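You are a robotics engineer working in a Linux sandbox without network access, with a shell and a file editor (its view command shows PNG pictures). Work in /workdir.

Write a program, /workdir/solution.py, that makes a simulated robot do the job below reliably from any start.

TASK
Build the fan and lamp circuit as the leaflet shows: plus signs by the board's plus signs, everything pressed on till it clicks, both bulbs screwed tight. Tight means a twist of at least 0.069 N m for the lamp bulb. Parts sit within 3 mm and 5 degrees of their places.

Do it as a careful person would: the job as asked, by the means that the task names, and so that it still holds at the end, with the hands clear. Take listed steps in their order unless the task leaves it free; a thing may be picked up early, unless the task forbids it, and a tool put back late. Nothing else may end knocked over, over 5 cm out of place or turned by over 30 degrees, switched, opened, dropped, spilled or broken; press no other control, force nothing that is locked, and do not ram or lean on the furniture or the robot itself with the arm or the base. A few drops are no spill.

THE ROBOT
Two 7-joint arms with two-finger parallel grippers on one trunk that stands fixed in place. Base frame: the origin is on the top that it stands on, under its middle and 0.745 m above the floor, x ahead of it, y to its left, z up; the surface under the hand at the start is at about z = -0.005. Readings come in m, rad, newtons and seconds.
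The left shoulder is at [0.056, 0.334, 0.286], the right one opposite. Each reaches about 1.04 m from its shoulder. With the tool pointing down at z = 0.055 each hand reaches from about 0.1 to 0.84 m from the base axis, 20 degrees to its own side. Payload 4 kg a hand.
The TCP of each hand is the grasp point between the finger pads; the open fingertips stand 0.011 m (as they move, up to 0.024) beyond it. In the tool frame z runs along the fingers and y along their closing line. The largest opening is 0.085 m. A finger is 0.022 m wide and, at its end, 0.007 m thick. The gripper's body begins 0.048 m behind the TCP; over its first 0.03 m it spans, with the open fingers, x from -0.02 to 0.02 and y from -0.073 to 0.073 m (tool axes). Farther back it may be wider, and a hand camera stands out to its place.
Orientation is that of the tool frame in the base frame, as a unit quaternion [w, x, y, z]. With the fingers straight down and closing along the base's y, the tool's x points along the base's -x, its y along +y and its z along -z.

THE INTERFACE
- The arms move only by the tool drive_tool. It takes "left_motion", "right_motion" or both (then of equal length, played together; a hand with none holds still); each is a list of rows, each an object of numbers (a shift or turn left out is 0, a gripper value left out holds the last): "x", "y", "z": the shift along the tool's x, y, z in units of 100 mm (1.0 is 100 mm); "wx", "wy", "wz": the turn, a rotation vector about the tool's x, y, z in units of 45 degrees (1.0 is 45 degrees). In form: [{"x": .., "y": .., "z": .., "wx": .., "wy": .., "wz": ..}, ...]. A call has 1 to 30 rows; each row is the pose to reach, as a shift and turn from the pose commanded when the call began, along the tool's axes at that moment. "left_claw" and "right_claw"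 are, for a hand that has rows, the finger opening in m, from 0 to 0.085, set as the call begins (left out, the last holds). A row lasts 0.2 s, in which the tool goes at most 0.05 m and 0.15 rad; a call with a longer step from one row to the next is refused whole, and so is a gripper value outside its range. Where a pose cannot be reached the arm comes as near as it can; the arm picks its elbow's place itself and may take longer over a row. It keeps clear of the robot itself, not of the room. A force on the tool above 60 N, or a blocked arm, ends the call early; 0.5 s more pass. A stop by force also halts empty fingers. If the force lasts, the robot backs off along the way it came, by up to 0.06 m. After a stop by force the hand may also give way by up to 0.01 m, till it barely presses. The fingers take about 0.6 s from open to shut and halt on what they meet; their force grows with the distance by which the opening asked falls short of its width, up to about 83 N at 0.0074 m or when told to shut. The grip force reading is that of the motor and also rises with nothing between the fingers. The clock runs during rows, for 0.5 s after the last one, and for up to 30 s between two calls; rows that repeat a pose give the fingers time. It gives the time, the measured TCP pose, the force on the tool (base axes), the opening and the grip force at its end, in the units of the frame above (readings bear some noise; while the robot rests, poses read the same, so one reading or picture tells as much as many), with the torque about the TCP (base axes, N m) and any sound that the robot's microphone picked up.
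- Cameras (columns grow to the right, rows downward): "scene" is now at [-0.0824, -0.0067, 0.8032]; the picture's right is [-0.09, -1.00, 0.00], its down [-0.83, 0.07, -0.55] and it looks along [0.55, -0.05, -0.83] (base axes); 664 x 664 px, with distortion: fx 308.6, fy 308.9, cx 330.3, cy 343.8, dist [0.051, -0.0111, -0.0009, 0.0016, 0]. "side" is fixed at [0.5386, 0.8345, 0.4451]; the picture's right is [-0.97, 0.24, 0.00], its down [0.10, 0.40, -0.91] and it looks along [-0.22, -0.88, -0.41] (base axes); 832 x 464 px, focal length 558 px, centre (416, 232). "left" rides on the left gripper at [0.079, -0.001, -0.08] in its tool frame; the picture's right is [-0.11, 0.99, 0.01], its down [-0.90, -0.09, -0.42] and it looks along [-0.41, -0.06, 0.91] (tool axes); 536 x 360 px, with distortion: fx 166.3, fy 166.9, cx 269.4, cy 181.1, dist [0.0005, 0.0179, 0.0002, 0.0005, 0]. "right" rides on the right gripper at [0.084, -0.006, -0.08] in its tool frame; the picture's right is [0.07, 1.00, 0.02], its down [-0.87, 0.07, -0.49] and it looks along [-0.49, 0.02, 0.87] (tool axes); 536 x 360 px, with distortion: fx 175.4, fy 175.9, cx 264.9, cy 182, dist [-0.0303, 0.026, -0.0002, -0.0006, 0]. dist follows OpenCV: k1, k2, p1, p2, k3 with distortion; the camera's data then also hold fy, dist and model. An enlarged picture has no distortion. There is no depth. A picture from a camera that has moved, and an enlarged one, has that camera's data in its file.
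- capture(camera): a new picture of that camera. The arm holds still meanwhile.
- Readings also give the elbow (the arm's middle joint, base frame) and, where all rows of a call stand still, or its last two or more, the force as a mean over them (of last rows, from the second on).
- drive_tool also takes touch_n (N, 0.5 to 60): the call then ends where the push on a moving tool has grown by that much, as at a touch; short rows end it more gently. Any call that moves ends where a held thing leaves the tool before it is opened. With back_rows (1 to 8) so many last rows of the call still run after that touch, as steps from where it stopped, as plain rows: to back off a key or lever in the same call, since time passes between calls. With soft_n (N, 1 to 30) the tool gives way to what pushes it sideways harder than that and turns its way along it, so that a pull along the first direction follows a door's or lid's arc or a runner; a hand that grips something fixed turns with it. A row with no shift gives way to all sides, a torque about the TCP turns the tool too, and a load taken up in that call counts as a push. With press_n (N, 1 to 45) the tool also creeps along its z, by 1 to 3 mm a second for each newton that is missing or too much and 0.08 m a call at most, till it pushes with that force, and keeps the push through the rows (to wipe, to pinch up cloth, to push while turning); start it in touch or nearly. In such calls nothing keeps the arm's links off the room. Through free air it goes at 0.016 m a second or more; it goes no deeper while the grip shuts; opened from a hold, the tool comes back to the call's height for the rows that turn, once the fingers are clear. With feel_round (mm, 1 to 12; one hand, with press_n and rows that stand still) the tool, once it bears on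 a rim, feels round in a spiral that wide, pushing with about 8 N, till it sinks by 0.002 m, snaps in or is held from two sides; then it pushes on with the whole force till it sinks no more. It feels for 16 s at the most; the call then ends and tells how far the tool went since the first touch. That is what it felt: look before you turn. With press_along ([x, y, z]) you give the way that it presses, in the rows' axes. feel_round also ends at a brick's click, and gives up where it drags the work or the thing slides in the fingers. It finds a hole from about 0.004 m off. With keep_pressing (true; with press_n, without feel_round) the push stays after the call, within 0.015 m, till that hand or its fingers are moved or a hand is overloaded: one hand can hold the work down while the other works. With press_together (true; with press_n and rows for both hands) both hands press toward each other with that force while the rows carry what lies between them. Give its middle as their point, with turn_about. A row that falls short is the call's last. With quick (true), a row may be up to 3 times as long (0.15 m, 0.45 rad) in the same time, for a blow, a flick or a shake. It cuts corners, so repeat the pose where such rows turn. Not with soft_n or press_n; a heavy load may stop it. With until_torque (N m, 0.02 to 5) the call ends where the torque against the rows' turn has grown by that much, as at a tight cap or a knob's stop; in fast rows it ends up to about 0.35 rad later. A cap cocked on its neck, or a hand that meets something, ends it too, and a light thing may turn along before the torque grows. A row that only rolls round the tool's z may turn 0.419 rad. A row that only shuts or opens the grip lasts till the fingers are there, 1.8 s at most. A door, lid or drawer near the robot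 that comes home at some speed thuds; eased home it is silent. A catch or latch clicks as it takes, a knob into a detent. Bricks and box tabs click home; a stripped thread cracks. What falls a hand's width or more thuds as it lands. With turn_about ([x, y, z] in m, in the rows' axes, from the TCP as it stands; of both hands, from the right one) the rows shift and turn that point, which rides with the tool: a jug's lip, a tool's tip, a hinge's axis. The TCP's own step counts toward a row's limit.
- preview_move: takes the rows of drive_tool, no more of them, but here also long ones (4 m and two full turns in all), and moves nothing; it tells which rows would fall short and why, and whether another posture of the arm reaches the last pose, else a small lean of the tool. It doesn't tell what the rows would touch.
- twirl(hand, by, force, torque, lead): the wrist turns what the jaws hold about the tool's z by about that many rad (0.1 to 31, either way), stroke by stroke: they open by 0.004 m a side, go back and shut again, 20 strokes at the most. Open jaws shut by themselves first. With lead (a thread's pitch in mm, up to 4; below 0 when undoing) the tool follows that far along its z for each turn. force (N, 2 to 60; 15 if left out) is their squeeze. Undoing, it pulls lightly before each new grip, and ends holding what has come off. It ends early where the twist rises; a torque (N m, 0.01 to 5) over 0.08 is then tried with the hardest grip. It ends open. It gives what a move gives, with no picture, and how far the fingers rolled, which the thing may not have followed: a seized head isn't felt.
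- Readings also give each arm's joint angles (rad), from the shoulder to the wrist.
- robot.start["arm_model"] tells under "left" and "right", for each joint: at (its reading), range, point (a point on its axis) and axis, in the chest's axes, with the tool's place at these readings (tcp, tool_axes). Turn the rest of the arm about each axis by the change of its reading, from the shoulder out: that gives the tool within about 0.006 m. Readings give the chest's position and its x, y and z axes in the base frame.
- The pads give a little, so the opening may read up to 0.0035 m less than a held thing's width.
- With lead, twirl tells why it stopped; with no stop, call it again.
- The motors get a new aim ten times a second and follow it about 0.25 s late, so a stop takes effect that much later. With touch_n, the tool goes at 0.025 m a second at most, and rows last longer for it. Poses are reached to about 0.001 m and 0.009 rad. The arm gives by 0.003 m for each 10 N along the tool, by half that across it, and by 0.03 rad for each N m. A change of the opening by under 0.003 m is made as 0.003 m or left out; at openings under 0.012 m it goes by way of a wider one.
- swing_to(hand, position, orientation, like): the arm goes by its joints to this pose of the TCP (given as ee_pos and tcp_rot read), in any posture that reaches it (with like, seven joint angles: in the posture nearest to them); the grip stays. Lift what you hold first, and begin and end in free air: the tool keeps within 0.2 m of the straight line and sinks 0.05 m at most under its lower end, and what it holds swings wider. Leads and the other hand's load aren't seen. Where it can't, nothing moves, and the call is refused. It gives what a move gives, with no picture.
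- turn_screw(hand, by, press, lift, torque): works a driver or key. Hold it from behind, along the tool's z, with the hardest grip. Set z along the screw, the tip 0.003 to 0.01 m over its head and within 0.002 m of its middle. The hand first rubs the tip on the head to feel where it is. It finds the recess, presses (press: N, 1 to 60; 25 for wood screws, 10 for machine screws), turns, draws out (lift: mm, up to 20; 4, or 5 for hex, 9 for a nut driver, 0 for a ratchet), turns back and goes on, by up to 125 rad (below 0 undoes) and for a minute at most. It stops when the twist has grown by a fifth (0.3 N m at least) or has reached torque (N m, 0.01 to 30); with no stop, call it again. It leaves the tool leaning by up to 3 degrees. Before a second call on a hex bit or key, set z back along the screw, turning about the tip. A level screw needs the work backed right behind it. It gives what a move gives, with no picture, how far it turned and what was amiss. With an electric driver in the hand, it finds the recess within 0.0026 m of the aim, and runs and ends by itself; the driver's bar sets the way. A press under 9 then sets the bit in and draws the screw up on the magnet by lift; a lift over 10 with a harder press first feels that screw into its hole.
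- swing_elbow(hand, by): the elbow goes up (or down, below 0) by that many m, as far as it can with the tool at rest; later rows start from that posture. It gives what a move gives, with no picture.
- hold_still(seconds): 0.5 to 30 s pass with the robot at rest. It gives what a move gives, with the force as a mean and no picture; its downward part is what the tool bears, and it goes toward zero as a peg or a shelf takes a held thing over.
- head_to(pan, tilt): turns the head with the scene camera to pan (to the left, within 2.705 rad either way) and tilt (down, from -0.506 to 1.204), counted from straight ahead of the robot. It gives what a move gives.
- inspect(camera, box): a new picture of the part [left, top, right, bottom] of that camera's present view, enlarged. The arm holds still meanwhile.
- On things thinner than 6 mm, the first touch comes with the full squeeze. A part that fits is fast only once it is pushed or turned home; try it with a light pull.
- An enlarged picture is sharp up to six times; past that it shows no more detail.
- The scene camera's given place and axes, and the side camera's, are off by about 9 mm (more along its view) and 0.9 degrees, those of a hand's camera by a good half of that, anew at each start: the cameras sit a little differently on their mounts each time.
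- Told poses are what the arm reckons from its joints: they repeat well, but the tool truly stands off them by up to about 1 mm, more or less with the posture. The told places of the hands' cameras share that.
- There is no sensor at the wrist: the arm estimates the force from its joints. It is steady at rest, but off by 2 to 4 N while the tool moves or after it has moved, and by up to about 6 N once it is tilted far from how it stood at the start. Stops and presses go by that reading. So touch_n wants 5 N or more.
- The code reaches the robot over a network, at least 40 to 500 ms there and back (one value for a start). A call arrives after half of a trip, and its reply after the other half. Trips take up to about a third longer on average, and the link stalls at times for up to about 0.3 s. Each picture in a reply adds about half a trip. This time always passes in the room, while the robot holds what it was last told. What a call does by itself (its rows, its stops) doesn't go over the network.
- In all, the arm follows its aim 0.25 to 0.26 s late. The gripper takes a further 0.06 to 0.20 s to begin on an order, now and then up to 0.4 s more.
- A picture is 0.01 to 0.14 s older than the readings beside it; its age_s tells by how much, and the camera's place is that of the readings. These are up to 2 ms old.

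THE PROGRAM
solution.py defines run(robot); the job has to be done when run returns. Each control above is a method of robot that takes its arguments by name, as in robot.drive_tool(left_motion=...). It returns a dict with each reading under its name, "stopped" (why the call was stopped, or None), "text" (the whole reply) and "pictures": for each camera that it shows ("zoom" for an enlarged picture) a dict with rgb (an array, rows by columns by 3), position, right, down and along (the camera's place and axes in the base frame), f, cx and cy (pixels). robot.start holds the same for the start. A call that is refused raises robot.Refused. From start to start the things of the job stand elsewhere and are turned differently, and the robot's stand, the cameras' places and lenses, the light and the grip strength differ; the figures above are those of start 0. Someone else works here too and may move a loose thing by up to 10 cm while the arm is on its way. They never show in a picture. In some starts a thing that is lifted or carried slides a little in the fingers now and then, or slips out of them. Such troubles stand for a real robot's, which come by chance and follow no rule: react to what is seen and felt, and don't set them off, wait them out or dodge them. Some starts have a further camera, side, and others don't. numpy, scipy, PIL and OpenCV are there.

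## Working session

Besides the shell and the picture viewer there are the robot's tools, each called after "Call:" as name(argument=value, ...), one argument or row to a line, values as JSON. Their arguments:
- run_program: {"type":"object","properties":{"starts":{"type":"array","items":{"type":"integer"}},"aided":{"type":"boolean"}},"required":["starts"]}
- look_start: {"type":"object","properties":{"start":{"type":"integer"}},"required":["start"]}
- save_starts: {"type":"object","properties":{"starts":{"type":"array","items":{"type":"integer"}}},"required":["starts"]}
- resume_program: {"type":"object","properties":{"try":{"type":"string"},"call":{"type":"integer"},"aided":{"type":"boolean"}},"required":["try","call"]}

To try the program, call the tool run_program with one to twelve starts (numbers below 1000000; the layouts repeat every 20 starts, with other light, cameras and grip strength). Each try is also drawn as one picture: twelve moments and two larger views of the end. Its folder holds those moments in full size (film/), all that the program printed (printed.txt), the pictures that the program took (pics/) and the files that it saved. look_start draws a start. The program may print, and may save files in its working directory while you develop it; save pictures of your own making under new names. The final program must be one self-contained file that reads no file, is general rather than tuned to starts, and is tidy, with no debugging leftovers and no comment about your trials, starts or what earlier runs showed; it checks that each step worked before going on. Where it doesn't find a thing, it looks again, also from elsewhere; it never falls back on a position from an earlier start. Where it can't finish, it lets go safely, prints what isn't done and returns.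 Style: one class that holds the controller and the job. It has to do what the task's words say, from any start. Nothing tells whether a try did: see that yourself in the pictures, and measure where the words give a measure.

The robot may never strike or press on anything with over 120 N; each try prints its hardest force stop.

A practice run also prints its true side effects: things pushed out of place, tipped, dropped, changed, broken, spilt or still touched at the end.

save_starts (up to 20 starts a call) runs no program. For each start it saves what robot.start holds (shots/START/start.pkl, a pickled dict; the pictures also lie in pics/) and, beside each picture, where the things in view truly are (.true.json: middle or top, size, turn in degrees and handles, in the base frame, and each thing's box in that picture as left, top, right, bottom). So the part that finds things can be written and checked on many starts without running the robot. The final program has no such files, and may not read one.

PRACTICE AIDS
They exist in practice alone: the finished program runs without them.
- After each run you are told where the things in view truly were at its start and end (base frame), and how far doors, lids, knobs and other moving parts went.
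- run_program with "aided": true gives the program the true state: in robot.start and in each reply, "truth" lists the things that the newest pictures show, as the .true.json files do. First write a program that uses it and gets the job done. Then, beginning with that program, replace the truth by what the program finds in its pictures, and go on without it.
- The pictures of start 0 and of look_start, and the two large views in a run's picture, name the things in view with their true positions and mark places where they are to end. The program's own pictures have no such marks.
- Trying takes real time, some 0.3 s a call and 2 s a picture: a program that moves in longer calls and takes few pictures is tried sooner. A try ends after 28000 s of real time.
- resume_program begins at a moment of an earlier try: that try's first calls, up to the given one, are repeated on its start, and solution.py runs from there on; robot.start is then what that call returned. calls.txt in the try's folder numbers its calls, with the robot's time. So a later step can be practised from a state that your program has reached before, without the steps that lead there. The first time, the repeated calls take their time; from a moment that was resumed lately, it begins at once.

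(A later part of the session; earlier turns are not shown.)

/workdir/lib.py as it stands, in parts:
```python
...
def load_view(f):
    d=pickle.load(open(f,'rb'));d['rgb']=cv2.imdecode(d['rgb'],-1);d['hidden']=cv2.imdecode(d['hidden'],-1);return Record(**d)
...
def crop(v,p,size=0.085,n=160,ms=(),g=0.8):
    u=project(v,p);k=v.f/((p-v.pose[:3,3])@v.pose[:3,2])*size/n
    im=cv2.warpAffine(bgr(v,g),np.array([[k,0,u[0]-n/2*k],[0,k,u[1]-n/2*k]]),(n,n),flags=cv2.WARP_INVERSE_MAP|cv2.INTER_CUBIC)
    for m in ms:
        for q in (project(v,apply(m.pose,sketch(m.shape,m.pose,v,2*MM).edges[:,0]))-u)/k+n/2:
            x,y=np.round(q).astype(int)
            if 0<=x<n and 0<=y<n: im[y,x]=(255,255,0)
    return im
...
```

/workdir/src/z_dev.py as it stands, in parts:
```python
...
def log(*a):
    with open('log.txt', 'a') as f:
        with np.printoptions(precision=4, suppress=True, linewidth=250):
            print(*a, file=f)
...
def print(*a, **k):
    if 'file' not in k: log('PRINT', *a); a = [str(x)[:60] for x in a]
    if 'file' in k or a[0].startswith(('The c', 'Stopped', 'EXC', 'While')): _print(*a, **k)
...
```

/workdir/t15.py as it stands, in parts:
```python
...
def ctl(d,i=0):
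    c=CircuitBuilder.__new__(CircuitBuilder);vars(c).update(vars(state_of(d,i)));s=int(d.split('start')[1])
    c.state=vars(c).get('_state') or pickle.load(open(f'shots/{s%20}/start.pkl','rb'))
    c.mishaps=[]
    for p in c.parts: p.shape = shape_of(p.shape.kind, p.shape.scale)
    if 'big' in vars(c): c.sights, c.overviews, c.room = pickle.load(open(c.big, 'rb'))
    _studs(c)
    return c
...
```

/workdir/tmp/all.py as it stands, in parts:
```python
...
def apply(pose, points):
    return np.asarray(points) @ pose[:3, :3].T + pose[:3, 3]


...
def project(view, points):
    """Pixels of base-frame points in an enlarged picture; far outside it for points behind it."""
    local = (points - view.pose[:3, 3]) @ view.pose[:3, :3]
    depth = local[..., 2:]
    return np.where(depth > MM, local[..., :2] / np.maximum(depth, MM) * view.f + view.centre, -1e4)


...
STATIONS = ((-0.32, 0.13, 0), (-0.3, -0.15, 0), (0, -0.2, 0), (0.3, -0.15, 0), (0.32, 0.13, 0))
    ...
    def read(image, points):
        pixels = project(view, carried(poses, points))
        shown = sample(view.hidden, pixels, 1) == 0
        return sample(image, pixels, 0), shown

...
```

```bash
cd /workdir && cat > t37.py <<'E'
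from t15 import *
d='runs/025_start159'
ims=[];p=np.array([.39,.165,.02])
for f in sorted(glob.glob(d+'/v*.pkl')):
    n=int(f[-8:-4])
    v=load_view(f)
    T=v.truth
    if isinstance(T,dict): T=T.get('things',T)
    t=[t for t in T if t['name']=='fan']
    if t: p=np.array(t[0]['centre'])
    u=project(v,p)
    print(n,v.f,t and (t[0]['centre'],t[0]['tilt']),u)
    if 20<u[0]<v.rgb.shape[1]-20 and 20<u[1]<v.rgb.shape[0]-20:
        ims.append(crop(v,p,0.14,250))
cv2.imwrite('tmp/a.png',np.hstack(ims[:5]))
c=ctl(d,-2);print(c.board.pose,apply(c.board.pose,STATIONS))
E
python3 t37.py; du -sh runs; df -h /workdir | tail -1
```

```text
3 150.2 ([0.26, 0.15, 0.003], 0) [228.1599  -2.4729]
4 188.7 ([0.26, 0.15, 0.003], 0) [430.3113  63.3352]
6 150.2 ([0.26, 0.15, 0.003], 0) [257.1046 122.3444]
7 678.0 ([0.26, 0.15, 0.003], 0) [512.1959  34.1217]
9 188.7 ([0.26, 0.15, 0.003], 0) [388.5485 118.6845]
11 150.2 ([0.26, 0.15, 0.003], 0) [258.8167 155.6139]
13 188.7 ([0.26, 0.15, 0.003], 0) [259.8937 255.045 ]
15 150.2 ([0.26, 0.15, 0.003], 0) [291.1742 155.0518]
17 188.7 ([0.26, 0.15, 0.003], 0) [ 93.041  161.5419]
19 466.4 ([0.26, 0.15, 0.003], 0) [ 23.4257 -88.1198]
20 150.2 ([0.26, 0.15, 0.003], 0) [198.5368  10.1551]
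23 488.1 ([0.26, 0.15, 0.003], 0) [553.589   56.6355]
24 150.2 ([0.26, 0.15, 0.003], 0) [234.1339  91.2747]
26 321.4 ([0.26, 0.15, 0.003], 0) [ 622.781  -366.3797]
27 150.2 ([0.26, 0.15, 0.003], 0) [ 523.9653 -171.3701]
30 328.5 ([0.26, 0.15, 0.003], 0) [348.6955 373.9275]
31 150.2 ([0.26, 0.15, 0.003], 0) [310.1553 174.5297]
33 329.0 ([0.26, 0.15, 0.003], 0) [112.1898 376.1796]
34 150.2 ([0.26, 0.15, 0.003], 0) [294.8709 171.5894]
36 410.5 ([0.26, 0.15, 0.003], 0) [134.3209 -30.4665]
37 150.2 ([0.26, 0.15, 0.003], 0) [214.6912  97.5966]
40 440.1 ([0.26, 0.15, 0.003], 0) [364.8705 369.8302]
41 188.7 ([0.26, 0.15, 0.003], 0) [297.2286 161.5172]
44 495.9 ([0.26, 0.15, 0.003], 0) [612.9404  -0.2197]
45 188.7 ([0.26, 0.15, 0.003], 0) [528.7936  79.5348]
47 366.4 ([0.26, 0.15, 0.003], 0) [560.0233 141.1395]
48 188.7 ([0.26, 0.15, 0.003], 0) [293.6114  75.4698]
50 403.7 ([0.26, 0.15, 0.003], 0) [  83.8945 -121.6263]
51 188.7 ([0.26, 0.15, 0.003], 0) [175.4515 -53.7666]
53 385.7 ([0.26, 0.15, 0.003], 0) [ 25.2346 395.4678]
54 188.7 ([0.26, 0.15, 0.003], 0) [ 17.1488 217.5911]
56 406.9 ([0.26, 0.15, 0.003], 0) [392.2353 384.5906]
57 188.7 ([0.26, 0.15, 0.003], 0) [308.3504 274.6904]
61 150.2 ([0.26, 0.15, 0.003], 0) [212.145  232.7413]
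62 278.2 ([0.26, 0.15, 0.003], 0) [382.7282 431.0045]
63 275.8 ([0.26, 0.15, 0.003], 0) [381.5741 192.3709]
64 278.0 ([0.26, 0.15, 0.003], 0) [-57.4119 430.9827]
65 275.5 ([0.26, 0.15, 0.003], 0) [-54.3286 192.3188]
66 879.8 ([0.26, 0.15, 0.003], 0) [-101.5363  513.0645]
67 888.1 ([0.26, 0.15, 0.003], 0) [106.7429 904.4865]
68 898.0 ([0.26, 0.15, 0.003], 0) [ 893.8528 1385.378 ]
69 885.8 ([0.26, 0.15, 0.003], 0) [820.7769 816.8825]
70 870.4 ([0.26, 0.15, 0.003], 0) [ 707.5165 1340.8587]
71 904.7 ([0.26, 0.15, 0.003], 0) [ 132.6764 1405.3422]
72 904.7 ([0.26, 0.15, 0.003], 0) [  60.6288 1405.7617]
73 903.8 ([0.26, 0.15, 0.003], 0) [ -29.3972 1404.4884]
74 883.4 ([0.26, 0.15, 0.003], 0) [537.2529 710.6905]
75 907.2 ([0.26, 0.15, 0.003], 0) [ 288.7165 1407.7942]
76 903.8 ([0.26, 0.15, 0.003], 0) [  30.8552 1404.608 ]
77 885.8 ([0.26, 0.15, 0.003], 0) [746.7769 717.5825]
78 881.0 ([0.26, 0.15, 0.003], 0) [396.5176 442.0957]
79 883.4 ([0.26, 0.15, 0.003], 0) [580.4425 764.0849]
80 885.8 ([0.26, 0.15, 0.003], 0) [364.1     81.4293]
81 881.0 ([0.26, 0.15, 0.003], 0) [-211.3523  382.5932]
82 881.0 ([0.26, 0.15, 0.003], 0) [425.5421 412.7417]
83 884.6 ([0.26, 0.15, 0.003], 0) [314.1355 205.2574]
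84 885.8 ([0.26, 0.15, 0.003], 0) [797.6    799.5293]
85 883.4 ([0.26, 0.15, 0.003], 0) [416.9254 199.7154]
86 883.4 ([0.26, 0.15, 0.003], 0) [536.9711 716.7855]
87 885.8 ([0.26, 0.15, 0.003], 0) [746.5    723.6293]
88 883.4 ([0.26, 0.15, 0.003], 0) [670.4711 621.5855]
89 903.0 ([0.26, 0.15, 0.003], 0) [   0.6573 1351.0929]
90 893.9 ([0.26, 0.15, 0.003], 0) [  53.7601 1391.3145]
91 903.8 ([0.26, 0.15, 0.003], 0) [ -29.6331 1404.6075]
92 903.8 ([0.26, 0.15, 0.003], 0) [  30.5669 1404.8075]
93 884.6 ([0.26, 0.15, 0.003], 0) [-313.2645  140.6574]
95 150.2 ([0.26, 0.15, 0.003], 0) [248.2594 193.7967]
96 278.2 ([0.26, 0.15, 0.003], 0) [449.528  358.8076]
97 275.8 ([0.26, 0.15, 0.003], 0) [447.75   120.8265]
98 278.0 ([0.26, 0.15, 0.003], 0) [  9.2847 358.9528]
99 275.5 ([0.26, 0.15, 0.003], 0) [ 11.8205 120.9249]
100 879.8 ([0.26, 0.15, 0.003], 0) [443.0475 207.8005]
101 882.2 ([0.26, 0.15, 0.003], 0) [103.3828 428.3192]
102 881.0 ([0.26, 0.15, 0.003], 0) [263.1852 213.7607]
103 887.0 ([0.26, 0.15, 0.003], 0) [948.5489 822.664 ]
104 888.1 ([0.26, 0.15, 0.003], 0) [  4.4139 733.4113]
105 887.0 ([0.26, 0.15, 0.003], 0) [1063.6489  481.864 ]
106 883.4 ([0.26, 0.15, 0.003], 0) [552.6907  -0.218 ]
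107 899.2 ([0.26, 0.15, 0.003], 0) [-485.1482 1156.6975]
108 896.8 ([0.26, 0.15, 0.003], 0) [-668.4679 1149.5714]
109 896.8 ([0.26, 0.15, 0.003], 0) [-151.1154  974.1971]
110 894.3 ([0.26, 0.15, 0.003], 0) [-679.1469 1072.2415]
111 905.5 ([0.26, 0.15, 0.003], 0) [-265.2357 1167.7256]
112 884.6 ([0.26, 0.15, 0.003], 0) [-194.3705  677.438 ]
113 890.6 ([0.26, 0.15, 0.003], 0) [-61.2069 787.7413]
116 150.2 ([0.26, 0.15, 0.003], 0) [273.6495  41.3181]
117 278.2 ([0.26, 0.15, 0.003], 0) [496.632   76.4093]
118 275.8 ([0.26, 0.15, 0.003], 0) [ 494.5126 -159.2333]
119 278.0 ([0.26, 0.15, 0.003], 0) [56.3858 76.5453]
120 275.5 ([0.26, 0.15, 0.003], 0) [  58.4201 -158.9276]
121 887.0 ([0.26, 0.15, 0.003], 0) [1167.4778 -108.8357]
122 884.6 ([0.26, 0.15, 0.003], 0) [ 949.0214 -428.3057]
123 882.2 ([0.26, 0.15, 0.003], 0) [ 669.4098 -831.0889]
124 879.8 ([0.26, 0.15, 0.003], 0) [  -3.1517 -656.2456]
125 883.4 ([0.26, 0.15, 0.003], 0) [-254.4331 -629.7229]
126 893.1 ([0.26, 0.15, 0.003], 0) [-521.9342  124.1229]
127 882.2 ([0.26, 0.15, 0.003], 0) [  43.2098 -831.0889]
128 883.4 ([0.26, 0.15, 0.003], 0) [ -79.9331 -832.2229]
131 188.7 ([0.26, 0.15, 0.003], 0) [221.4544 324.7143]
132 353.0 ([0.26, 0.15, 0.003], 0) [405.2438 601.8543]
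133 353.2 ([0.26, 0.15, 0.003], 0) [403.7662 363.969 ]
134 347.8 ([0.26, 0.15, 0.003], 0) [-43.5294 598.1276]
135 353.0 ([0.26, 0.15, 0.003], 0) [-46.5409 363.8239]
136 1048.4 ([0.26, 0.15, 0.003], 0) [ 788.8555 1309.6638]
137 996.1 ([0.26, 0.15, 0.003], 0) [1111.904  1370.0793]
138 1133.2 ([0.26, 0.15, 0.003], 0) [-747.4435 1054.2785]
139 1134.8 ([0.26, 0.15, 0.003], 0) [-677.1498  718.127 ]
140 1133.2 ([0.26, 0.15, 0.003], 0) [-747.4884 1054.2696]
142 188.7 ([0.26, 0.15, 0.003], 0) [224.3034 349.0183]
143 353.0 ([0.26, 0.15, 0.003], 0) [410.4345 647.5413]
144 353.2 ([0.26, 0.15, 0.003], 0) [408.9519 409.7745]
145 347.8 ([0.26, 0.15, 0.003], 0) [-38.4176 643.2203]
146 353.0 ([0.26, 0.15, 0.003], 0) [-41.276  409.5783]
147 1133.2 ([0.26, 0.15, 0.003], 0) [ 262.22   1623.7752]
148 1131.5 ([0.26, 0.15, 0.003], 0) [ 664.0908 1632.0175]
151 353.9 ([0.26, 0.15, 0.003], 0) [-130.9481  118.0861]
152 800.6 ([0.26, 0.15, 0.003], 0) [-637.4409  -26.9077]
154 569.3 ([0.26, 0.15, 0.003], 0) [-775.1517  -31.8529]
165 879.8 ([0.26, 0.15, 0.003], 0) [-661.0753 -436.972 ]
168 435.5 ([0.26, 0.15, 0.003], 0) [-2722.5467 -6811.1879]
169 881.0 ([0.26, 0.15, 0.003], 0) [ -5745.0005 -14054.976 ]
171 788.0 ([0.26, 0.15, 0.003], 0) [-10000. -10000.]
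186 881.0 ([0.26, 0.15, 0.003], 0) [-1641.6392 -1941.6666]
191 358.1 ([0.26, 0.15, 0.003], 0) [368.6719 131.8085]
192 806.2 ([0.26, 0.15, 0.003], 0) [496.0595   9.5869]
194 557.1 ([0.26, 0.15, 0.003], 0) [530.274   14.2917]
205 927.9 ([0.26, 0.15, 0.003], 0) [  36.2959 -894.798 ]
209 353.9 ([0.26, 0.15, 0.003], 0) [  223.0919 -1347.258 ]
210 800.6 ([0.26, 0.15, 0.003], 0) [  161.711 -3333.364]
212 581.5 ([0.26, 0.15, 0.003], 0) [  -3857.3617 -170726.9191]
224 879.8 ([0.26, 0.15, 0.003], 0) [  87.7598 -163.0107]
227 401.8 ([0.26, 0.15, 0.003], 0) [ 96.5951 345.2716]
228 881.0 ([0.26, 0.15, 0.003], 0) [-136.7501  479.6593]
230 661.4 ([0.26, 0.15, 0.003], 0) [-156.6235  471.2063]
238 380.5 ([0.26, 0.15, 0.003], 0) [456.0051 342.4198]
239 271.8 ([0.26, 0.15, 0.003], 0) [402.8258 307.9719]
241 466.7 ([0.26, 0.15, 0.003], 0) [240.5792 452.8932]
242 330.2 ([0.26, 0.15, 0.003], 0) [248.1333 393.5936]
244 463.4 ([0.26, 0.15, 0.003], 0) [378.035  435.2285]
245 310.5 ([0.26, 0.15, 0.003], 0) [349.8778 384.5892]
247 475.6 ([0.26, 0.15, 0.003], 0) [  86.6757 -178.419 ]
248 317.6 ([0.26, 0.15, 0.003], 0) [160.4782 -26.4726]
251 378.1 ([0.26, 0.15, 0.003], 0) [373.5832 363.6088]
252 905.8 ([0.26, 0.15, 0.003], 0) [455.3248 510.3774]
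254 797.3 ([0.26, 0.15, 0.003], 0) [488.6444 435.5876]
266 317.3 ([0.26, 0.15, 0.003], 0) [321.449  381.6041]
267 856.6 ([0.26, 0.15, 0.003], 0) [388.9627 533.0254]
269 800.6 ([0.26, 0.15, 0.003], 0) [398.9306 394.0115]
281 401.8 ([0.26, 0.15, 0.003], 0) [ 187.9107 -137.6193]
282 881.0 ([0.26, 0.15, 0.003], 0) [  65.1061 -571.7064]
284 652.8 ([0.26, 0.15, 0.003], 0) [ -15.5995 -776.6432]
296 881.0 ([0.26, 0.15, 0.003], 0) [-524.8088 -131.1316]
301 406.8 ([0.26, 0.15, 0.003], 0) [372.4825 225.1581]
302 914.1 ([0.26, 0.15, 0.003], 0) [526.5415 220.8963]
304 646.9 ([0.26, 0.15, 0.003], 0) [535.5818 236.6335]
315 939.8 ([0.26, 0.15, 0.003], 0) [-154.5712  472.8096]
320 337.1 ([0.26, 0.15, 0.003], 0) [657.3297 436.3353]
321 817.6 ([0.26, 0.15, 0.003], 0) [1252.4763  678.8247]
323 721.0 ([0.26, 0.15, 0.003], 0) [1281.6508  586.9244]
332 436.8 ([0.26, 0.15, 0.003], 0) [350.3797 796.9801]
333 313.8 ([0.26, 0.15, 0.003], 0) [333.1034 635.2514]
334 952.5 ([0.26, 0.15, 0.003], 0) [ 467.3989 1591.0608]
336 463.4 ([0.26, 0.15, 0.003], 0) [  8.3543 857.5351]
337 330.4 ([0.26, 0.15, 0.003], 0) [ 84.4295 677.4664]
339 461.3 ([0.26, 0.15, 0.003], 0) [344.8851 627.7191]
340 345.8 ([0.26, 0.15, 0.003], 0) [334.6589 532.7562]
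343 397.5 ([0.26, 0.15, 0.003], 0) [-10000. -10000.]
344 329.0 ([0.26, 0.15, 0.003], 0) [-10000. -10000.]
346 439.4 ([0.26, 0.15, 0.003], 0) [-573.126  314.235]
347 315.1 ([0.26, 0.15, 0.003], 0) [-329.8573  286.264 ]
348 998.6 ([0.26, 0.15, 0.003], 0) [-1665.3161   458.0265]
350 466.6 ([0.26, 0.15, 0.003], 0) [-736.6618  356.0281]
351 331.9 ([0.26, 0.15, 0.003], 0) [-433.5666  317.8846]
354 486.8 ([0.26, 0.15, 0.003], 0) [909.4742 485.277 ]
355 340.3 ([0.26, 0.15, 0.003], 0) [702.2005 414.3122]
358 452.1 ([0.26, 0.15, 0.003], 0) [-30571.9226 -11355.4545]
359 344.0 ([0.26, 0.15, 0.003], 0) [-22458.0272  -8294.2709]
361 439.4 ([0.26, 0.15, 0.003], 0) [-566.7144  316.3405]
362 313.6 ([0.26, 0.15, 0.003], 0) [-323.421   288.3102]
363 998.6 ([0.26, 0.15, 0.003], 0) [-1648.9285   463.8456]
365 466.6 ([0.26, 0.15, 0.003], 0) [-741.6455  353.0276]
366 331.9 ([0.26, 0.15, 0.003], 0) [-435.5285  315.822 ]
369 486.8 ([0.26, 0.15, 0.003], 0) [907.3114 489.7812]
370 340.3 ([0.26, 0.15, 0.003], 0) [701.5991 417.5021]
373 452.1 ([0.26, 0.15, 0.003], 0) [-36248.3214 -13475.5082]
374 344.0 ([0.26, 0.15, 0.003], 0) [-26357.0351  -9741.9322]
377 412.0 ([0.26, 0.15, 0.003], 0) [ 3822.655 -8590.259]
378 939.8 ([0.26, 0.15, 0.003], 0) [  8493.9728 -20130.2243]
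380 665.7 ([0.26, 0.15, 0.003], 0) [-10000. -10000.]
394 366.8 ([0.26, 0.15, 0.003], 0) [277.7438 430.3286]
395 873.1 ([0.26, 0.15, 0.003], 0) [232.1946 715.2647]
397 779.4 ([0.26, 0.15, 0.003], 0) [239.3723 457.5864]
409 409.5 ([0.26, 0.15, 0.003], 0) [907.8551 268.0008]
410 902.7 ([0.26, 0.15, 0.003], 0) [1638.3563  331.9442]
412 641.1 ([0.26, 0.15, 0.003], 0) [1644.3596  316.4087]
424 939.8 ([0.26, 0.15, 0.003], 0) [-355.9659  478.0915]
427 352.7 ([0.26, 0.15, 0.003], 0) [117.991  470.3831]
428 787.1 ([0.26, 0.15, 0.003], 0) [-72.8484 765.8716]
430 575.6 ([0.26, 0.15, 0.003], 0) [-58.8164 724.6865]
438 439.6 ([0.26, 0.15, 0.003], 0) [166.6585 547.982 ]
439 315.0 ([0.26, 0.15, 0.003], 0) [188.5557 454.1661]
440 918.9 ([0.26, 0.15, 0.003], 0) [ 121.0762 1099.5394]
442 403.9 ([0.26, 0.15, 0.003], 0) [ 58.6528 435.3093]
443 312.4 ([0.26, 0.15, 0.003], 0) [110.328  383.0917]
445 452.1 ([0.26, 0.15, 0.003], 0) [560.7824 301.4225]
446 344.0 ([0.26, 0.15, 0.003], 0) [486.1629 285.8825]
448 445.1 ([0.26, 0.15, 0.003], 0) [-223.1888  362.52  ]
449 323.9 ([0.26, 0.15, 0.003], 0) [-63.3629 317.1037]
451 376.6 ([0.26, 0.15, 0.003], 0) [557.9646 372.1727]
452 732.2 ([0.26, 0.15, 0.003], 0) [850.564  490.0261]
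454 699.0 ([0.26, 0.15, 0.003], 0) [914.9384 371.8585]
464 376.6 [] [559.3182 372.1951]
465 732.2 [] [853.1784 490.0674]
467 691.7 [] [901.3772 371.2592]
480 364.8 ([0.26, 0.15, 0.003], 0) [276.4832 427.5212]
481 873.1 ([0.26, 0.15, 0.003], 0) [231.4957 718.7901]
483 770.3 ([0.26, 0.15, 0.003], 0) [249.4181 450.2158]
495 409.5 ([0.26, 0.15, 0.003], 0) [906.6498 264.9569]
496 902.7 ([0.26, 0.15, 0.003], 0) [1639.335   325.5442]
498 653.2 ([0.26, 0.15, 0.003], 0) [1640.3954  310.0414]
511 939.8 ([0.26, 0.15, 0.003], 0) [-697.488   646.3095]
514 370.7 ([0.26, 0.15, 0.003], 0) [780.8389 179.4094]
515 756.5 ([0.26, 0.15, 0.003], 0) [1278.0201   98.2329]
517 706.4 ([0.26, 0.15, 0.003], 0) [1595.4506   92.0858]
529 356.2 ([0.26, 0.15, 0.003], 0) [ -89.532  -340.8691]
530 800.6 ([0.26, 0.15, 0.003], 0) [ -529.8586 -1055.8625]
532 600.8 ([0.26, 0.15, 0.003], 0) [ -894.2902 -1510.8152]
544 879.8 ([0.26, 0.15, 0.003], 0) [-607.1136  461.8918]
547 358.6 ([0.26, 0.15, 0.003], 0) [464.9159 480.6031]
548 557.3 ([0.26, 0.15, 0.003], 0) [835.64   864.0576]
549 812.7 ([0.26, 0.15, 0.003], 0) [708.3537 796.4089]
551 594.3 ([0.26, 0.15, 0.003], 0) [684.1018 729.4818]
559 439.6 ([0.26, 0.15, 0.003], 0) [533.042  348.5449]
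560 314.1 ([0.26, 0.15, 0.003], 0) [463.9641 310.5387]
561 883.4 ([0.26, 0.15, 0.003], 0) [785.3695 495.135 ]
563 462.7 ([0.26, 0.15, 0.003], 0) [387.4487 429.5904]
564 326.1 ([0.26, 0.15, 0.003], 0) [349.6247 374.9334]
566 463.4 ([0.26, 0.15, 0.003], 0) [536.1732 382.6868]
567 310.5 ([0.26, 0.15, 0.003], 0) [456.0406 349.0641]
569 471.5 ([0.26, 0.15, 0.003], 0) [-61.1119  37.2644]
570 319.4 ([0.26, 0.15, 0.003], 0) [ 56.7402 116.5462]
572 356.2 ([0.26, 0.15, 0.003], 0) [279.0186 431.9438]
573 800.6 ([0.26, 0.15, 0.003], 0) [305.1187 681.6846]
575 594.3 ([0.26, 0.15, 0.003], 0) [309.3782 639.4928]
586 881.0 ([0.26, 0.15, 0.003], 0) [-74.477  575.9174]
589 353.9 ([0.26, 0.15, 0.003], 0) [728.2114 311.0456]
590 800.6 ([0.26, 0.15, 0.003], 0) [1303.0777  409.4031]
592 587.8 ([0.26, 0.15, 0.003], 0) [1357.4032  421.0617]
604 879.8 ([0.26, 0.15, 0.003], 0) [1143.9907 -533.4975]
608 385.2 ([0.26, 0.15, 0.003], 0) [-10000. -10000.]
609 906.8 ([0.26, 0.15, 0.003], 0) [-10000. -10000.]
611 797.3 ([0.26, 0.15, 0.003], 0) [-10000. -10000.]
623 401.6 ([0.26, 0.15, 0.003], 0) [1082.0875 -419.047 ]
624 881.0 ([0.26, 0.15, 0.003], 0) [ 2022.3261 -1189.1232]
626 733.8 ([0.26, 0.15, 0.003], 0) [ 2723.8391 -1621.6928]
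637 881.0 ([0.26, 0.15, 0.003], 0) [1384.3817 -387.9078]
640 386.3 ([0.26, 0.15, 0.003], 0) [758.7516 584.3034]
641 857.1 ([0.26, 0.15, 0.003], 0) [1362.946  1039.9612]
643 582.3 ([0.26, 0.15, 0.003], 0) [1174.2983  945.6268]
651 376.8 ([0.26, 0.15, 0.003], 0) [506.9187 716.9293]
652 291.1 ([0.26, 0.15, 0.003], 0) [452.0817 595.0938]
653 747.1 ([0.26, 0.15, 0.003], 0) [ 705.6191 1528.3129]
655 466.9 ([0.26, 0.15, 0.003], 0) [-165.3712  886.4346]
656 330.5 ([0.26, 0.15, 0.003], 0) [-36.4505 697.0123]
658 476.7 ([0.26, 0.15, 0.003], 0) [764.4376 566.9199]
659 332.2 ([0.26, 0.15, 0.003], 0) [605.8658 467.6003]
662 440.2 ([0.26, 0.15, 0.003], 0) [7162.1972  621.3859]
663 309.5 ([0.26, 0.15, 0.003], 0) [5078.0319  510.0196]
666 336.7 ([0.26, 0.15, 0.003], 0) [3461.0956 7390.7494]
667 699.0 ([0.26, 0.15, 0.003], 0) [ 6810.157  15024.1724]
669 464.5 ([0.26, 0.15, 0.003], 0) [-10000. -10000.]
672 380.8 ([0.26, 0.15, 0.003], 0) [-10000. -10000.]
673 652.1 ([0.26, 0.15, 0.003], 0) [-10000. -10000.]
675 664.1 ([0.26, 0.15, 0.003], 0) [-10000. -10000.]
688 393.0 ([0.26, 0.15, 0.003], 0) [259.6867 714.5042]
689 878.8 ([0.26, 0.15, 0.003], 0) [ 208.5987 1326.4099]
691 630.0 ([0.26, 0.15, 0.003], 0) [ 222.1346 1101.0376]
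706 994.9 ([0.26, 0.15, 0.003], 0) [114.5855 693.3514]
710 356.5 ([0.26, 0.15, 0.003], 0) [458.1308 260.0481]
711 672.5 ([0.26, 0.15, 0.003], 0) [965.1614 356.5267]
712 816.0 ([0.26, 0.15, 0.003], 0) [679.8738 283.1156]
714 629.0 ([0.26, 0.15, 0.003], 0) [721.0582 289.954 ]
725 320.1 ([0.26, 0.15, 0.003], 0) [622.6288 179.8742]
726 776.3 ([0.26, 0.15, 0.003], 0) [1081.2521  243.5421]
728 728.9 ([0.26, 0.15, 0.003], 0) [1240.5966  214.4125]
739 407.9 ([0.26, 0.15, 0.003], 0) [110.265  459.7059]
740 881.0 ([0.26, 0.15, 0.003], 0) [-32.1076 733.0359]
742 669.6 ([0.26, 0.15, 0.003], 0) [-37.9768 669.2056]
757 865.7 ([0.26, 0.15, 0.003], 0) [688.3379 570.283 ]
762 449.5 ([0.26, 0.15, 0.003], 0) [260.3201 205.6727]
763 1009.9 ([0.26, 0.15, 0.003], 0) [281.3078 187.5766]
765 707.6 ([0.26, 0.15, 0.003], 0) [275.5713 186.3903]
773 436.8 ([0.382, 0.106, 0.016], 0) [ 64.2115 239.2051]
774 312.2 ([0.382, 0.106, 0.016], 0) [114.6478 233.8734]
776 388.5 ([0.382, 0.106, 0.016], 0) [ 93.2955 192.7111]
777 325.9 ([0.382, 0.106, 0.016], 0) [127.5662 188.3356]
779 452.1 ([0.382, 0.106, 0.016], 0) [297.7161 389.3904]
780 344.0 ([0.382, 0.106, 0.016], 0) [286.6824 354.66  ]
782 452.1 ([0.382, 0.106, 0.016], 0) [245.4718 -14.8989]
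783 344.0 ([0.382, 0.106, 0.016], 0) [250.1941  46.8626]
785 436.8 ([0.382, 0.106, 0.016], 0) [137.6085 327.7575]
786 313.6 ([0.382, 0.106, 0.016], 0) [180.8986 296.5104]
788 390.7 ([0.382, 0.106, 0.016], 0) [ 92.3059 192.1298]
789 325.9 ([0.382, 0.106, 0.016], 0) [128.6125 190.3681]
791 455.2 ([0.382, 0.106, 0.016], 0) [296.2647 391.1505]
792 344.0 ([0.382, 0.106, 0.016], 0) [285.4197 353.931 ]
794 452.1 ([0.382, 0.106, 0.016], 0) [242.9869 -15.0652]
795 344.0 ([0.382, 0.106, 0.016], 0) [249.3594  46.9197]
798 150.2 ([0.382, 0.106, 0.016], 0) [335.9933  32.4197]
799 278.2 ([0.382, 0.106, 0.016], 0) [611.9539  60.2324]
800 275.8 ([0.382, 0.106, 0.016], 0) [ 608.6555 -175.2381]
801 278.0 ([0.382, 0.106, 0.016], 0) [171.5365  60.3413]
802 275.5 ([0.382, 0.106, 0.016], 0) [ 172.5758 -174.9534]
803 882.2 ([0.382, 0.106, 0.016], 0) [ 514.7178 -888.0949]
804 882.2 ([0.382, 0.106, 0.016], 0) [ 219.1487 -733.4388]
805 882.2 ([0.382, 0.106, 0.016], 0) [ 134.9534 -620.486 ]
806 885.8 ([0.382, 0.106, 0.016], 0) [  56.7399 -862.0467]
807 883.4 ([0.382, 0.106, 0.016], 0) [ 198.4341 -764.5904]
809 150.2 ([0.382, 0.106, 0.016], 0) [157.3289  92.3185]
810 278.2 ([0.382, 0.106, 0.016], 0) [281.0156 170.5711]
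811 275.8 ([0.382, 0.106, 0.016], 0) [280.7697 -65.922 ]
812 278.0 ([0.382, 0.106, 0.016], 0) [-159.0694  170.6002]
813 275.5 ([0.382, 0.106, 0.016], 0) [-155.1168  -65.8489]
814 879.8 ([0.382, 0.106, 0.016], 0) [-459.1302 -334.6642]
815 890.6 ([0.382, 0.106, 0.016], 0) [-517.8467 -824.9908]
816 886.6 ([0.382, 0.106, 0.016], 0) [-404.9129 -797.0941]
817 882.2 ([0.382, 0.106, 0.016], 0) [-540.5871 -479.0067]
818 879.8 ([0.382, 0.106, 0.016], 0) [-464.7098 -352.4431]
819 884.6 ([0.382, 0.106, 0.016], 0) [-210.3591 -635.3895]
820 885.8 ([0.382, 0.106, 0.016], 0) [-407.4335 -636.2416]
821 899.2 ([0.382, 0.106, 0.016], 0) [-1061.5725   547.2246]
822 879.8 ([0.382, 0.106, 0.016], 0) [-458.8464 -334.598 ]
823 890.6 ([0.382, 0.106, 0.016], 0) [-517.7108 -824.7848]
824 881.0 ([0.382, 0.106, 0.016], 0) [-548.3325 -472.051 ]
825 891.8 ([0.382, 0.106, 0.016], 0) [-405.8598 -802.8277]
826 879.8 ([0.382, 0.106, 0.016], 0) [-464.7616 -352.4812]
827 885.8 ([0.382, 0.106, 0.016], 0) [-407.4335 -636.2416]
828 884.2 ([0.382, 0.106, 0.016], 0) [-242.9641 -617.2899]
830 188.7 ([0.382, 0.106, 0.016], 0) [265.402  -48.4514]
831 353.0 ([0.382, 0.106, 0.016], 0) [487.3328 -96.2161]
832 353.2 ([0.382, 0.106, 0.016], 0) [ 485.7559 -334.6391]
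833 347.8 ([0.382, 0.106, 0.016], 0) [ 37.0929 -89.9257]
834 353.0 ([0.382, 0.106, 0.016], 0) [  35.296  -334.5504]
836 188.7 ([0.382, 0.106, 0.016], 0) [267.2887 330.7063]
837 353.0 ([0.382, 0.106, 0.016], 0) [490.7952 613.408 ]
838 353.2 ([0.382, 0.106, 0.016], 0) [489.2738 375.5111]
839 347.8 ([0.382, 0.106, 0.016], 0) [ 40.6341 609.4609]
840 353.0 ([0.382, 0.106, 0.016], 0) [ 38.9577 375.3185]
841 1139.6 ([0.382, 0.106, 0.016], 0) [-696.3049 1298.912 ]
842 1139.6 ([0.382, 0.106, 0.016], 0) [-722.9754 1209.707 ]
844 188.7 ([0.382, 0.106, 0.016], 0) [286.9254 329.1788]
845 353.0 ([0.382, 0.106, 0.016], 0) [527.6081 610.3297]
846 353.2 ([0.382, 0.106, 0.016], 0) [526.1993 372.4179]
847 347.8 ([0.382, 0.106, 0.016], 0) [ 77.1073 606.39  ]
848 353.0 ([0.382, 0.106, 0.016], 0) [ 75.9569 372.0645]
850 150.2 ([0.382, 0.106, 0.016], 0) [339.8149 186.9794]
851 278.2 ([0.382, 0.106, 0.016], 0) [619.1025 346.131 ]
852 275.8 ([0.382, 0.106, 0.016], 0) [615.7796 108.1858]
853 278.0 ([0.382, 0.106, 0.016], 0) [178.5853 346.1643]
854 275.5 ([0.382, 0.106, 0.016], 0) [179.5778 108.251 ]
855 883.4 ([0.382, 0.106, 0.016], 0) [1386.3041  191.2328]
856 883.4 ([0.382, 0.106, 0.016], 0) [1058.7609  -70.4689]
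857 883.4 ([0.382, 0.106, 0.016], 0) [1386.4622  191.2712]
858 883.4 ([0.382, 0.106, 0.016], 0) [1417.9622  132.0712]
859 882.2 ([0.382, 0.106, 0.016], 0) [998.9816  36.3831]
861 150.2 ([0.382, 0.106, 0.016], 0) [327.5148 222.9733]
862 278.2 ([0.382, 0.106, 0.016], 0) [596.2659 412.8494]
863 275.8 ([0.382, 0.106, 0.016], 0) [593.2982 174.3395]
864 278.0 ([0.382, 0.106, 0.016], 0) [155.9846 412.8379]
865 275.5 ([0.382, 0.106, 0.016], 0) [157.1633 174.3017]
866 731.0 ([0.382, 0.106, 0.016], 0) [ 533.0558 1087.7183]
867 770.3 ([0.382, 0.106, 0.016], 0) [520.9185 986.7406]
868 731.0 ([0.382, 0.106, 0.016], 0) [ 533.0042 1087.9009]
869 736.0 ([0.382, 0.106, 0.016], 0) [463.3289 972.1397]
871 150.2 ([0.382, 0.106, 0.016], 0) [364.6391 -15.9303]
872 278.2 ([0.382, 0.106, 0.016], 0) [665.2022 -29.3162]
873 275.8 ([0.382, 0.106, 0.016], 0) [ 661.6908 -264.0003]
874 278.0 ([0.382, 0.106, 0.016], 0) [224.8156 -28.7376]
875 275.5 ([0.382, 0.106, 0.016], 0) [ 225.3125 -263.1426]
878 188.7 ([0.382, 0.106, 0.016], 0) [  7.4841 323.8836]
879 353.0 ([0.382, 0.106, 0.016], 0) [  5.5419 600.5539]
880 353.2 ([0.382, 0.106, 0.016], 0) [  3.9452 362.7374]
881 347.8 ([0.382, 0.106, 0.016], 0) [-437.1956  597.122 ]
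882 353.0 ([0.382, 0.106, 0.016], 0) [-446.0295  362.7935]
884 188.7 ([0.382, 0.106, 0.016], 0) [ 68.255  297.9527]
885 353.0 ([0.382, 0.106, 0.016], 0) [118.5243 551.8147]
886 353.2 ([0.382, 0.106, 0.016], 0) [117.0138 313.8083]
887 347.8 ([0.382, 0.106, 0.016], 0) [-325.7839  548.622 ]
888 353.0 ([0.382, 0.106, 0.016], 0) [-332.9021  313.6029]
890 150.2 ([0.382, 0.106, 0.016], 0) [384.1769 153.7327]
891 278.2 ([0.382, 0.106, 0.016], 0) [701.1763 284.6265]
892 275.8 ([0.382, 0.106, 0.016], 0) [697.0883  47.2836]
893 278.0 ([0.382, 0.106, 0.016], 0) [260.5679 284.7813]
894 275.5 ([0.382, 0.106, 0.016], 0) [260.8247  47.4239]
895 882.2 ([0.382, 0.106, 0.016], 0) [ 948.2541 -146.3067]
896 879.8 ([0.382, 0.106, 0.016], 0) [1082.3247  -32.9103]
897 882.2 ([0.382, 0.106, 0.016], 0) [ 948.4315 -146.3952]
899 150.2 ([0.382, 0.106, 0.016], 0) [130.1147  90.3016]
900 278.2 ([0.382, 0.106, 0.016], 0) [230.7225 166.9144]
901 275.8 ([0.382, 0.106, 0.016], 0) [230.7596 -69.5567]
902 278.0 ([0.382, 0.106, 0.016], 0) [-209.5688  166.9436]
903 275.5 ([0.382, 0.106, 0.016], 0) [-205.0982  -69.3882]
904 879.8 ([0.382, 0.106, 0.016], 0) [-656.6829 -399.8224]
905 879.8 ([0.382, 0.106, 0.016], 0) [-582.8229 -286.6436]
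906 879.8 ([0.382, 0.106, 0.016], 0) [-656.5103 -399.6879]
907 879.8 ([0.382, 0.106, 0.016], 0) [-582.8298 -286.5492]
908 879.8 ([0.382, 0.106, 0.016], 0) [-656.4415 -399.618 ]
909 879.8 ([0.382, 0.106, 0.016], 0) [-582.8298 -286.5492]
910 879.8 ([0.382, 0.106, 0.016], 0) [-656.4859 -399.6716]
911 879.8 ([0.382, 0.106, 0.016], 0) [-582.7859 -286.5716]
914 150.2 ([0.382, 0.106, 0.016], 0) [215.4863 211.1106]
915 278.2 ([0.382, 0.106, 0.016], 0) [388.8822 390.9248]
916 275.8 ([0.382, 0.106, 0.016], 0) [387.4994 152.6537]
917 278.0 ([0.382, 0.106, 0.016], 0) [-51.4533 391.0088]
918 275.5 ([0.382, 0.106, 0.016], 0) [-48.3995 152.6356]
919 832.5 ([0.382, 0.106, 0.016], 0) [-509.3009 1168.6692]
921 188.7 ([0.382, 0.106, 0.016], 0) [176.9872 284.0237]
922 353.0 ([0.382, 0.106, 0.016], 0) [322.1581 525.744 ]
923 353.2 ([0.382, 0.106, 0.016], 0) [320.8422 287.8977]
924 347.8 ([0.382, 0.106, 0.016], 0) [-125.118   523.1725]
925 353.0 ([0.382, 0.106, 0.016], 0) [-129.2337  287.7412]
927 188.7 ([0.382, 0.106, 0.016], 0) [281.3644 286.7747]
928 353.0 ([0.382, 0.106, 0.016], 0) [517.1571 531.1324]
929 353.2 ([0.382, 0.106, 0.016], 0) [515.7096 293.2132]
930 347.8 ([0.382, 0.106, 0.016], 0) [ 66.669  528.4529]
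931 353.0 ([0.382, 0.106, 0.016], 0) [ 65.3138 293.0974]
933 150.2 ([0.382, 0.106, 0.016], 0) [193.0582 169.5247]
934 278.2 ([0.382, 0.106, 0.016], 0) [347.2876 313.8757]
935 275.8 ([0.382, 0.106, 0.016], 0) [346.4013  76.2779]
936 278.0 ([0.382, 0.106, 0.016], 0) [-92.8889 314.0672]
937 275.5 ([0.382, 0.106, 0.016], 0) [-89.4497  76.4413]
938 893.9 ([0.382, 0.106, 0.016], 0) [-148.8873 1015.0662]
939 908.0 ([0.382, 0.106, 0.016], 0) [ 286.1863 1025.9371]
940 893.9 ([0.382, 0.106, 0.016], 0) [-160.7017 1015.0248]
942 150.2 ([0.382, 0.106, 0.016], 0) [211.7855 184.4655]
943 278.2 ([0.382, 0.106, 0.016], 0) [381.9495 341.7211]
944 275.8 ([0.382, 0.106, 0.016], 0) [380.7354 103.9094]
945 278.0 ([0.382, 0.106, 0.016], 0) [-58.324  341.9473]
946 275.5 ([0.382, 0.106, 0.016], 0) [-55.2162 104.1005]
947 884.6 ([0.382, 0.106, 0.016], 0) [-564.505   392.5072]
948 881.0 ([0.382, 0.106, 0.016], 0) [-395.659   368.1554]
949 882.2 ([0.382, 0.106, 0.016], 0) [-556.4979  154.3428]
950 780.5 ([0.382, 0.106, 0.016], 0) [-1000.7485   212.409 ]
951 868.0 ([0.382, 0.106, 0.016], 0) [-1078.5463    34.8793]
952 884.6 ([0.382, 0.106, 0.016], 0) [-564.3968  392.4027]
953 901.7 ([0.382, 0.106, 0.016], 0) [-1378.9744   -91.0694]
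954 889.4 ([0.382, 0.106, 0.016], 0) [-898.855   -46.2803]
955 881.0 ([0.382, 0.106, 0.016], 0) [-395.659   368.1554]
956 780.5 ([0.382, 0.106, 0.016], 0) [-998.3088  212.4369]
957 797.7 ([0.382, 0.106, 0.016], 0) [-1160.4986    95.2035]
960 188.7 ([0.382, 0.106, 0.016], 0) [352.6068 -11.5931]
961 353.0 ([0.382, 0.106, 0.016], 0) [650.422  -27.4592]
962 353.2 ([0.382, 0.106, 0.016], 0) [ 649.1779 -265.7656]
963 347.8 ([0.382, 0.106, 0.016], 0) [198.107  -21.9814]
964 353.0 ([0.382, 0.106, 0.016], 0) [ 198.6106 -265.474 ]
965 1141.2 ([0.382, 0.106, 0.016], 0) [1849.1644 -812.8004]
967 188.7 ([0.382, 0.106, 0.016], 0) [663.4497 124.506 ]
968 353.0 ([0.382, 0.106, 0.016], 0) [1231.2416  227.7032]
969 353.2 ([0.382, 0.106, 0.016], 0) [1230.3345  -10.4202]
970 347.8 ([0.382, 0.106, 0.016], 0) [770.4145 229.4006]
971 353.0 ([0.382, 0.106, 0.016], 0) [779.711  -10.4506]
973 188.7 ([0.382, 0.106, 0.016], 0) [  -18.6049 -1608.7193]
974 353.0 ([0.382, 0.106, 0.016], 0) [  -43.8509 -3011.5575]
975 353.2 ([0.382, 0.106, 0.016], 0) [  -40.2945 -3236.6957]
976 347.8 ([0.382, 0.106, 0.016], 0) [ -479.0424 -2942.3575]
977 353.0 ([0.382, 0.106, 0.016], 0) [ -487.6431 -3224.7268]
979 371.8 ([0.382, 0.106, 0.016], 0) [-281.0317  481.6773]
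980 835.7 ([0.382, 0.106, 0.016], 0) [-951.1075  798.6252]
982 607.1 ([0.382, 0.106, 0.016], 0) [-961.1744  784.3706]
998 371.8 ([0.384, 0.109, 0.016], 0) [1113.6749 -188.3128]
999 842.7 ([0.384, 0.109, 0.016], 0) [2199.7308 -716.8961]
1001 607.1 ([0.384, 0.109, 0.016], 0) [2708.3192 -890.8008]
1018 380.9 ([0.385, 0.112, 0.016], 0) [ 881.2896 -128.2904]
1019 835.7 ([0.385, 0.112, 0.016], 0) [1609.5849 -500.9862]
1021 559.5 ([0.385, 0.112, 0.016], 0) [1588.4447 -491.9578]
1033 881.8 ([0.39, 0.165, 0.003], 0) [-23.5606 104.124 ]
1039 188.7 ([0.39, 0.165, 0.003], 0) [352.4825  93.1431]
1040 353.0 ([0.39, 0.165, 0.003], 0) [650.1764 168.9671]
1041 353.2 ([0.39, 0.165, 0.003], 0) [648.9454 -69.1114]
1042 347.8 ([0.39, 0.165, 0.003], 0) [197.8475 171.6311]
1043 353.0 ([0.39, 0.165, 0.003], 0) [198.4746 -69.103 ]
1044 188.7 ([0.39, 0.165, 0.003], 0) [352.4538  93.1707]
[[-0.0736  0.9973  0.      0.3578]
 [-0.9973 -0.0736  0.     -0.0155]
 [ 0.      0.      1.      0.0042]
 [ 0.      0.      0.      1.    ]] [[ 0.5109  0.2941  0.0042]
 [ 0.2302  0.2947  0.0042]
 [ 0.1583 -0.0008  0.0042]
 [ 0.1861 -0.3037  0.0042]
 [ 0.4638 -0.3442  0.0042]]
7.2G	runs
/dev/vda        252G  9.2G   72G  12% /
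```

View /workdir/tmp/a.png

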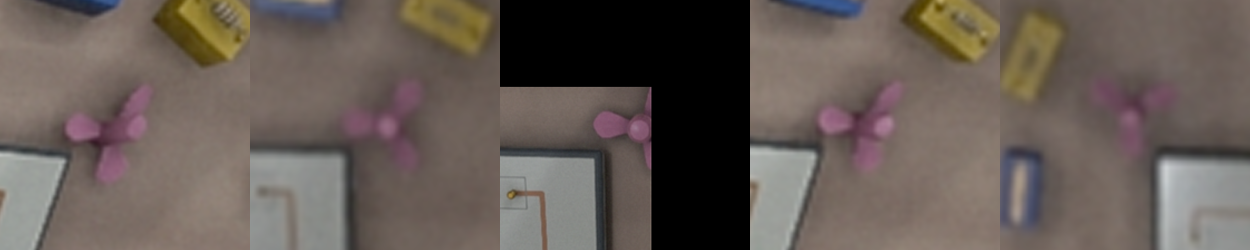

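```bash
cd /workdir && cat > t38.py <<'E'
import glob,re
for f in sorted(glob.glob('runs/02*/log.txt')):
    L=open(f).read().split('\n')
    for i,l in enumerate(L):
        if l.startswith('PRINT') and ('left the tool' in l or 'slipped' in l):
            pl=[x for x in L[:i] if x.startswith('PLAN')][-1]
            calls=[x for x in L[:i] if ' t=' in x][-2:]
            fo=[x for x in L[i:] if 'FOUND' in x][:1]
            fo=re.sub(r'array|np.float64|\s+','',fo[0])[:70] if fo else ''
            print(f[5:17],l.split(':')[0][6:],re.findall(r'at (\[.*?\])',pl),[(re.search(r't=\S+ (\w+)',c).group(1),re.search(r'p=(\S+)',c).group(1)) for c in calls[-1:]],fo)
E
python3 t38.py
```

```text
020_start125 capacitor ['[ 0.231 -0.217]', '[ 0.116 -0.167]'] [('drive', '[0.1221,-0.1577,0.0427]')] 
020_start126 bridge ['[ 0.282 -0.373]', '[ 0.221 -0.016]'] [('swing', '[0.2788,-0.3058,0.1483]')] 
020_start126 Stopped, bridge ['[ 0.48 -0.32]', '[ 0.221 -0.016]'] [('swing', '[0.4799,-0.3202,0.1293]')] 
022_start138 bridge ['[0.188 0.037]', '[ 0.413 -0.057]'] [('swing', '[0.3709,-0.0242,0.1471]')] FOUND[('bridge',([0.357,0.068,0.019]),([-0.01,0.03,1.]),'0.75',(([0.00
025_start144 fan ['[ 0.186 -0.49 ]', '[ 0.356 -0.176]'] [('swing', '[0.23,-0.4798,0.1367]')] FOUND[('fan',([0.213,-0.485,0.004]),([0.,0.,1.]),'0.78',(([-0.008,0.00
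025_start145 bridge ['[0.461 0.209]', '[ 0.291 -0.201]'] [('drive', '[0.4616,0.2099,0.1364]')] FOUND[('bridge',([0.507,0.215,0.005]),([0.,0.,1.]),'0.83',(([0.001,-0.
025_start145 diode ['[0.285 0.169]', '[ 0.292 -0.084]'] [('drive', '[0.2922,-0.0836,0.0869]')] FOUND[('diode',([0.206,-0.091,0.005]),([0.,0.,1.]),'0.68',(([-0.,0.,0.
025_start145 fuse ['[ 0.398 -0.139]', '[0.48 0.12]'] [('swing', '[0.4078,-0.0906,0.2107]')] FOUND[]
025_start145 resistor ['[ 0.163 -0.322]', '[ 0.339 -0.171]'] [('swing', '[0.3434,-0.1707,0.1506]')] FOUND[('resistor',([0.314,-0.154,0.022]),([0.02,1.,0.02]),'0.63',(([0.
025_start147 bridge ['[0.234 0.078]', '[0.176 0.073]'] [('swing', '[0.1988,0.0778,0.172]')] FOUND[('bridge',([0.192,0.083,0.007]),([0.,1.,0.]),'0.91',(([0.,-0.001
025_start150 motor ['[0.198 0.002]', '[ 0.18  -0.028]'] [('swing', '[0.1893,0.0103,0.1428]')] FOUND[('motor',([0.185,0.01,0.006]),([0.,1.,0.]),'0.77',(([-0.,-0.,0.0
```

```bash
cd /workdir && cat endst.py; ls runs/022_start140/pics | tail -8; ls runs/022_start140/film; cat runs/022_start140/printed.txt | head; cat src/b_board.py | sed -n 1,75p
```

```text
import re,glob,sys,numpy as np
for d in sorted(glob.glob(f'runs/{sys.argv[1]}_*')):
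    L=open(d+'/log.txt').read().split('\n');n=lambda l:np.array(re.findall(r'-?\d+\.?\d*',l),float)
    E=[n(l)[:3] for l in L if l.startswith('END') and 'fan' not in l and 'bulb' not in l];S=[n(l)[:3] for l in L if l.startswith(' SEAT') and 'snap' in l]
    print(d[-3:],len(E),np.mean(E,0).round(1) if E else '',np.median(S,0).round(1),np.std(S,0)[:2].round(1))
566_zoom.json
566_zoom.png
567_zoom.json
567_zoom.png
568_zoom.json
568_zoom.png
570_zoom.json
570_zoom.png
00_0s.png
01_56s.png
02_90s.png
03_149s.png
04_212s.png
05_264s.png
06_371s.png
07_484s.png
08_668s.png
09_949s.png
10_1100s.png
11_1220s.png
The circuit is built.


# ---------------------------------------------------------------- pictures


def camera_pose(shot):
    axes = np.c_[shot["right"], shot["down"], shot["along"]]
    return pose_of(Rotation.from_matrix(axes).as_matrix(), shot["position"])


def project(view, points):
    """Pixels of base-frame points in an enlarged picture; far outside it for points behind it."""
    local = (points - view.pose[:3, 3]) @ view.pose[:3, :3]
    depth = local[..., 2:]
    return np.where(depth > MM, local[..., :2] / np.maximum(depth, MM) * view.f + view.centre, -1e4)


def rays(view, pixels):
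    flat = (np.asarray(pixels) - view.centre) / view.f
    return np.concatenate([flat, np.ones_like(flat[..., :1])], -1) @ view.pose[:3, :3].T


def on_level(view, pixels, height):
    """Where the rays through pixels meet a level plane."""
    way = rays(view, pixels)
    return view.pose[:3, 3] + way * ((height - view.pose[2, 3]) / np.minimum(way[..., 2:], -1e-3))


def in_picture(view, pixels, border=1):
    return ((pixels >= border) & (pixels <= np.array(view.rgb.shape[1::-1]) - 1 - border)).all(-1)


def sample(image, pixels, outside=None):
    """Image values at pixels (rows by columns by 2)."""
    border = {"borderMode": cv2.BORDER_REPLICATE} if outside is None else {"borderValue": outside}
    method = cv2.INTER_NEAREST if image.dtype == np.uint8 else cv2.INTER_LINEAR
    return cv2.remap(image, np.ascontiguousarray(pixels, np.float32), None, method, **border)


def log_colours(view):
    return np.log(view.rgb.astype(np.float32) + 4)


def level_grid(low, high, height, cell):
    """Points of a level plane; rows run along x and columns along y."""
    x, y = np.meshgrid(np.arange(low[0], high[0], cell), np.arange(low[1], high[1], cell), indexing="ij")
    return np.stack([x, y, np.full_like(x, height)], -1)


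def paint_hull(image, view, points, value=1):
    """Fills the outline of a convex body, as far as it lies before the camera."""
    depth = (points - view.pose[:3, 3]) @ view.pose[:3, 2] - 0.01
    if (depth <= 0).all():
        return
    if (depth <= 0).any():
        front, back = points[depth > 0], points[depth <= 0]
        share = depth[depth > 0, None] / (depth[depth > 0, None] - depth[depth <= 0])
        cuts = front[:, None] + share[..., None] * (back - front[:, None])
        points = np.vstack([front, cuts.reshape(-1, 3)])
    hull = cv2.convexHull(np.round(project(view, points) * 8).astype(np.int32))
    cv2.fillConvexPoly(image, hull, value, shift=3)


def paint_balls(image, view, balls):
    angles = np.arange(10)[:, None] * np.pi / 5
    toward = unit(balls[:, :3] - view.pose[:3, 3])
    across = unit(np.cross(toward, [0.3, 0.5, 0.8]))
    for ball, first, second in zip(balls, across, np.cross(toward, across)):
        paint_hull(image, view, ball[:3] + 1.12 * ball[3] * (np.cos(angles) * first + np.sin(angles) * second))


def peaks(profiles):
    """Where each row has its maximum, to a fraction of a step, and how high that is."""
    rows = np.arange(len(profiles))
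    at = np.clip(profiles.argmax(1), 1, profiles.shape[1] - 2)
```

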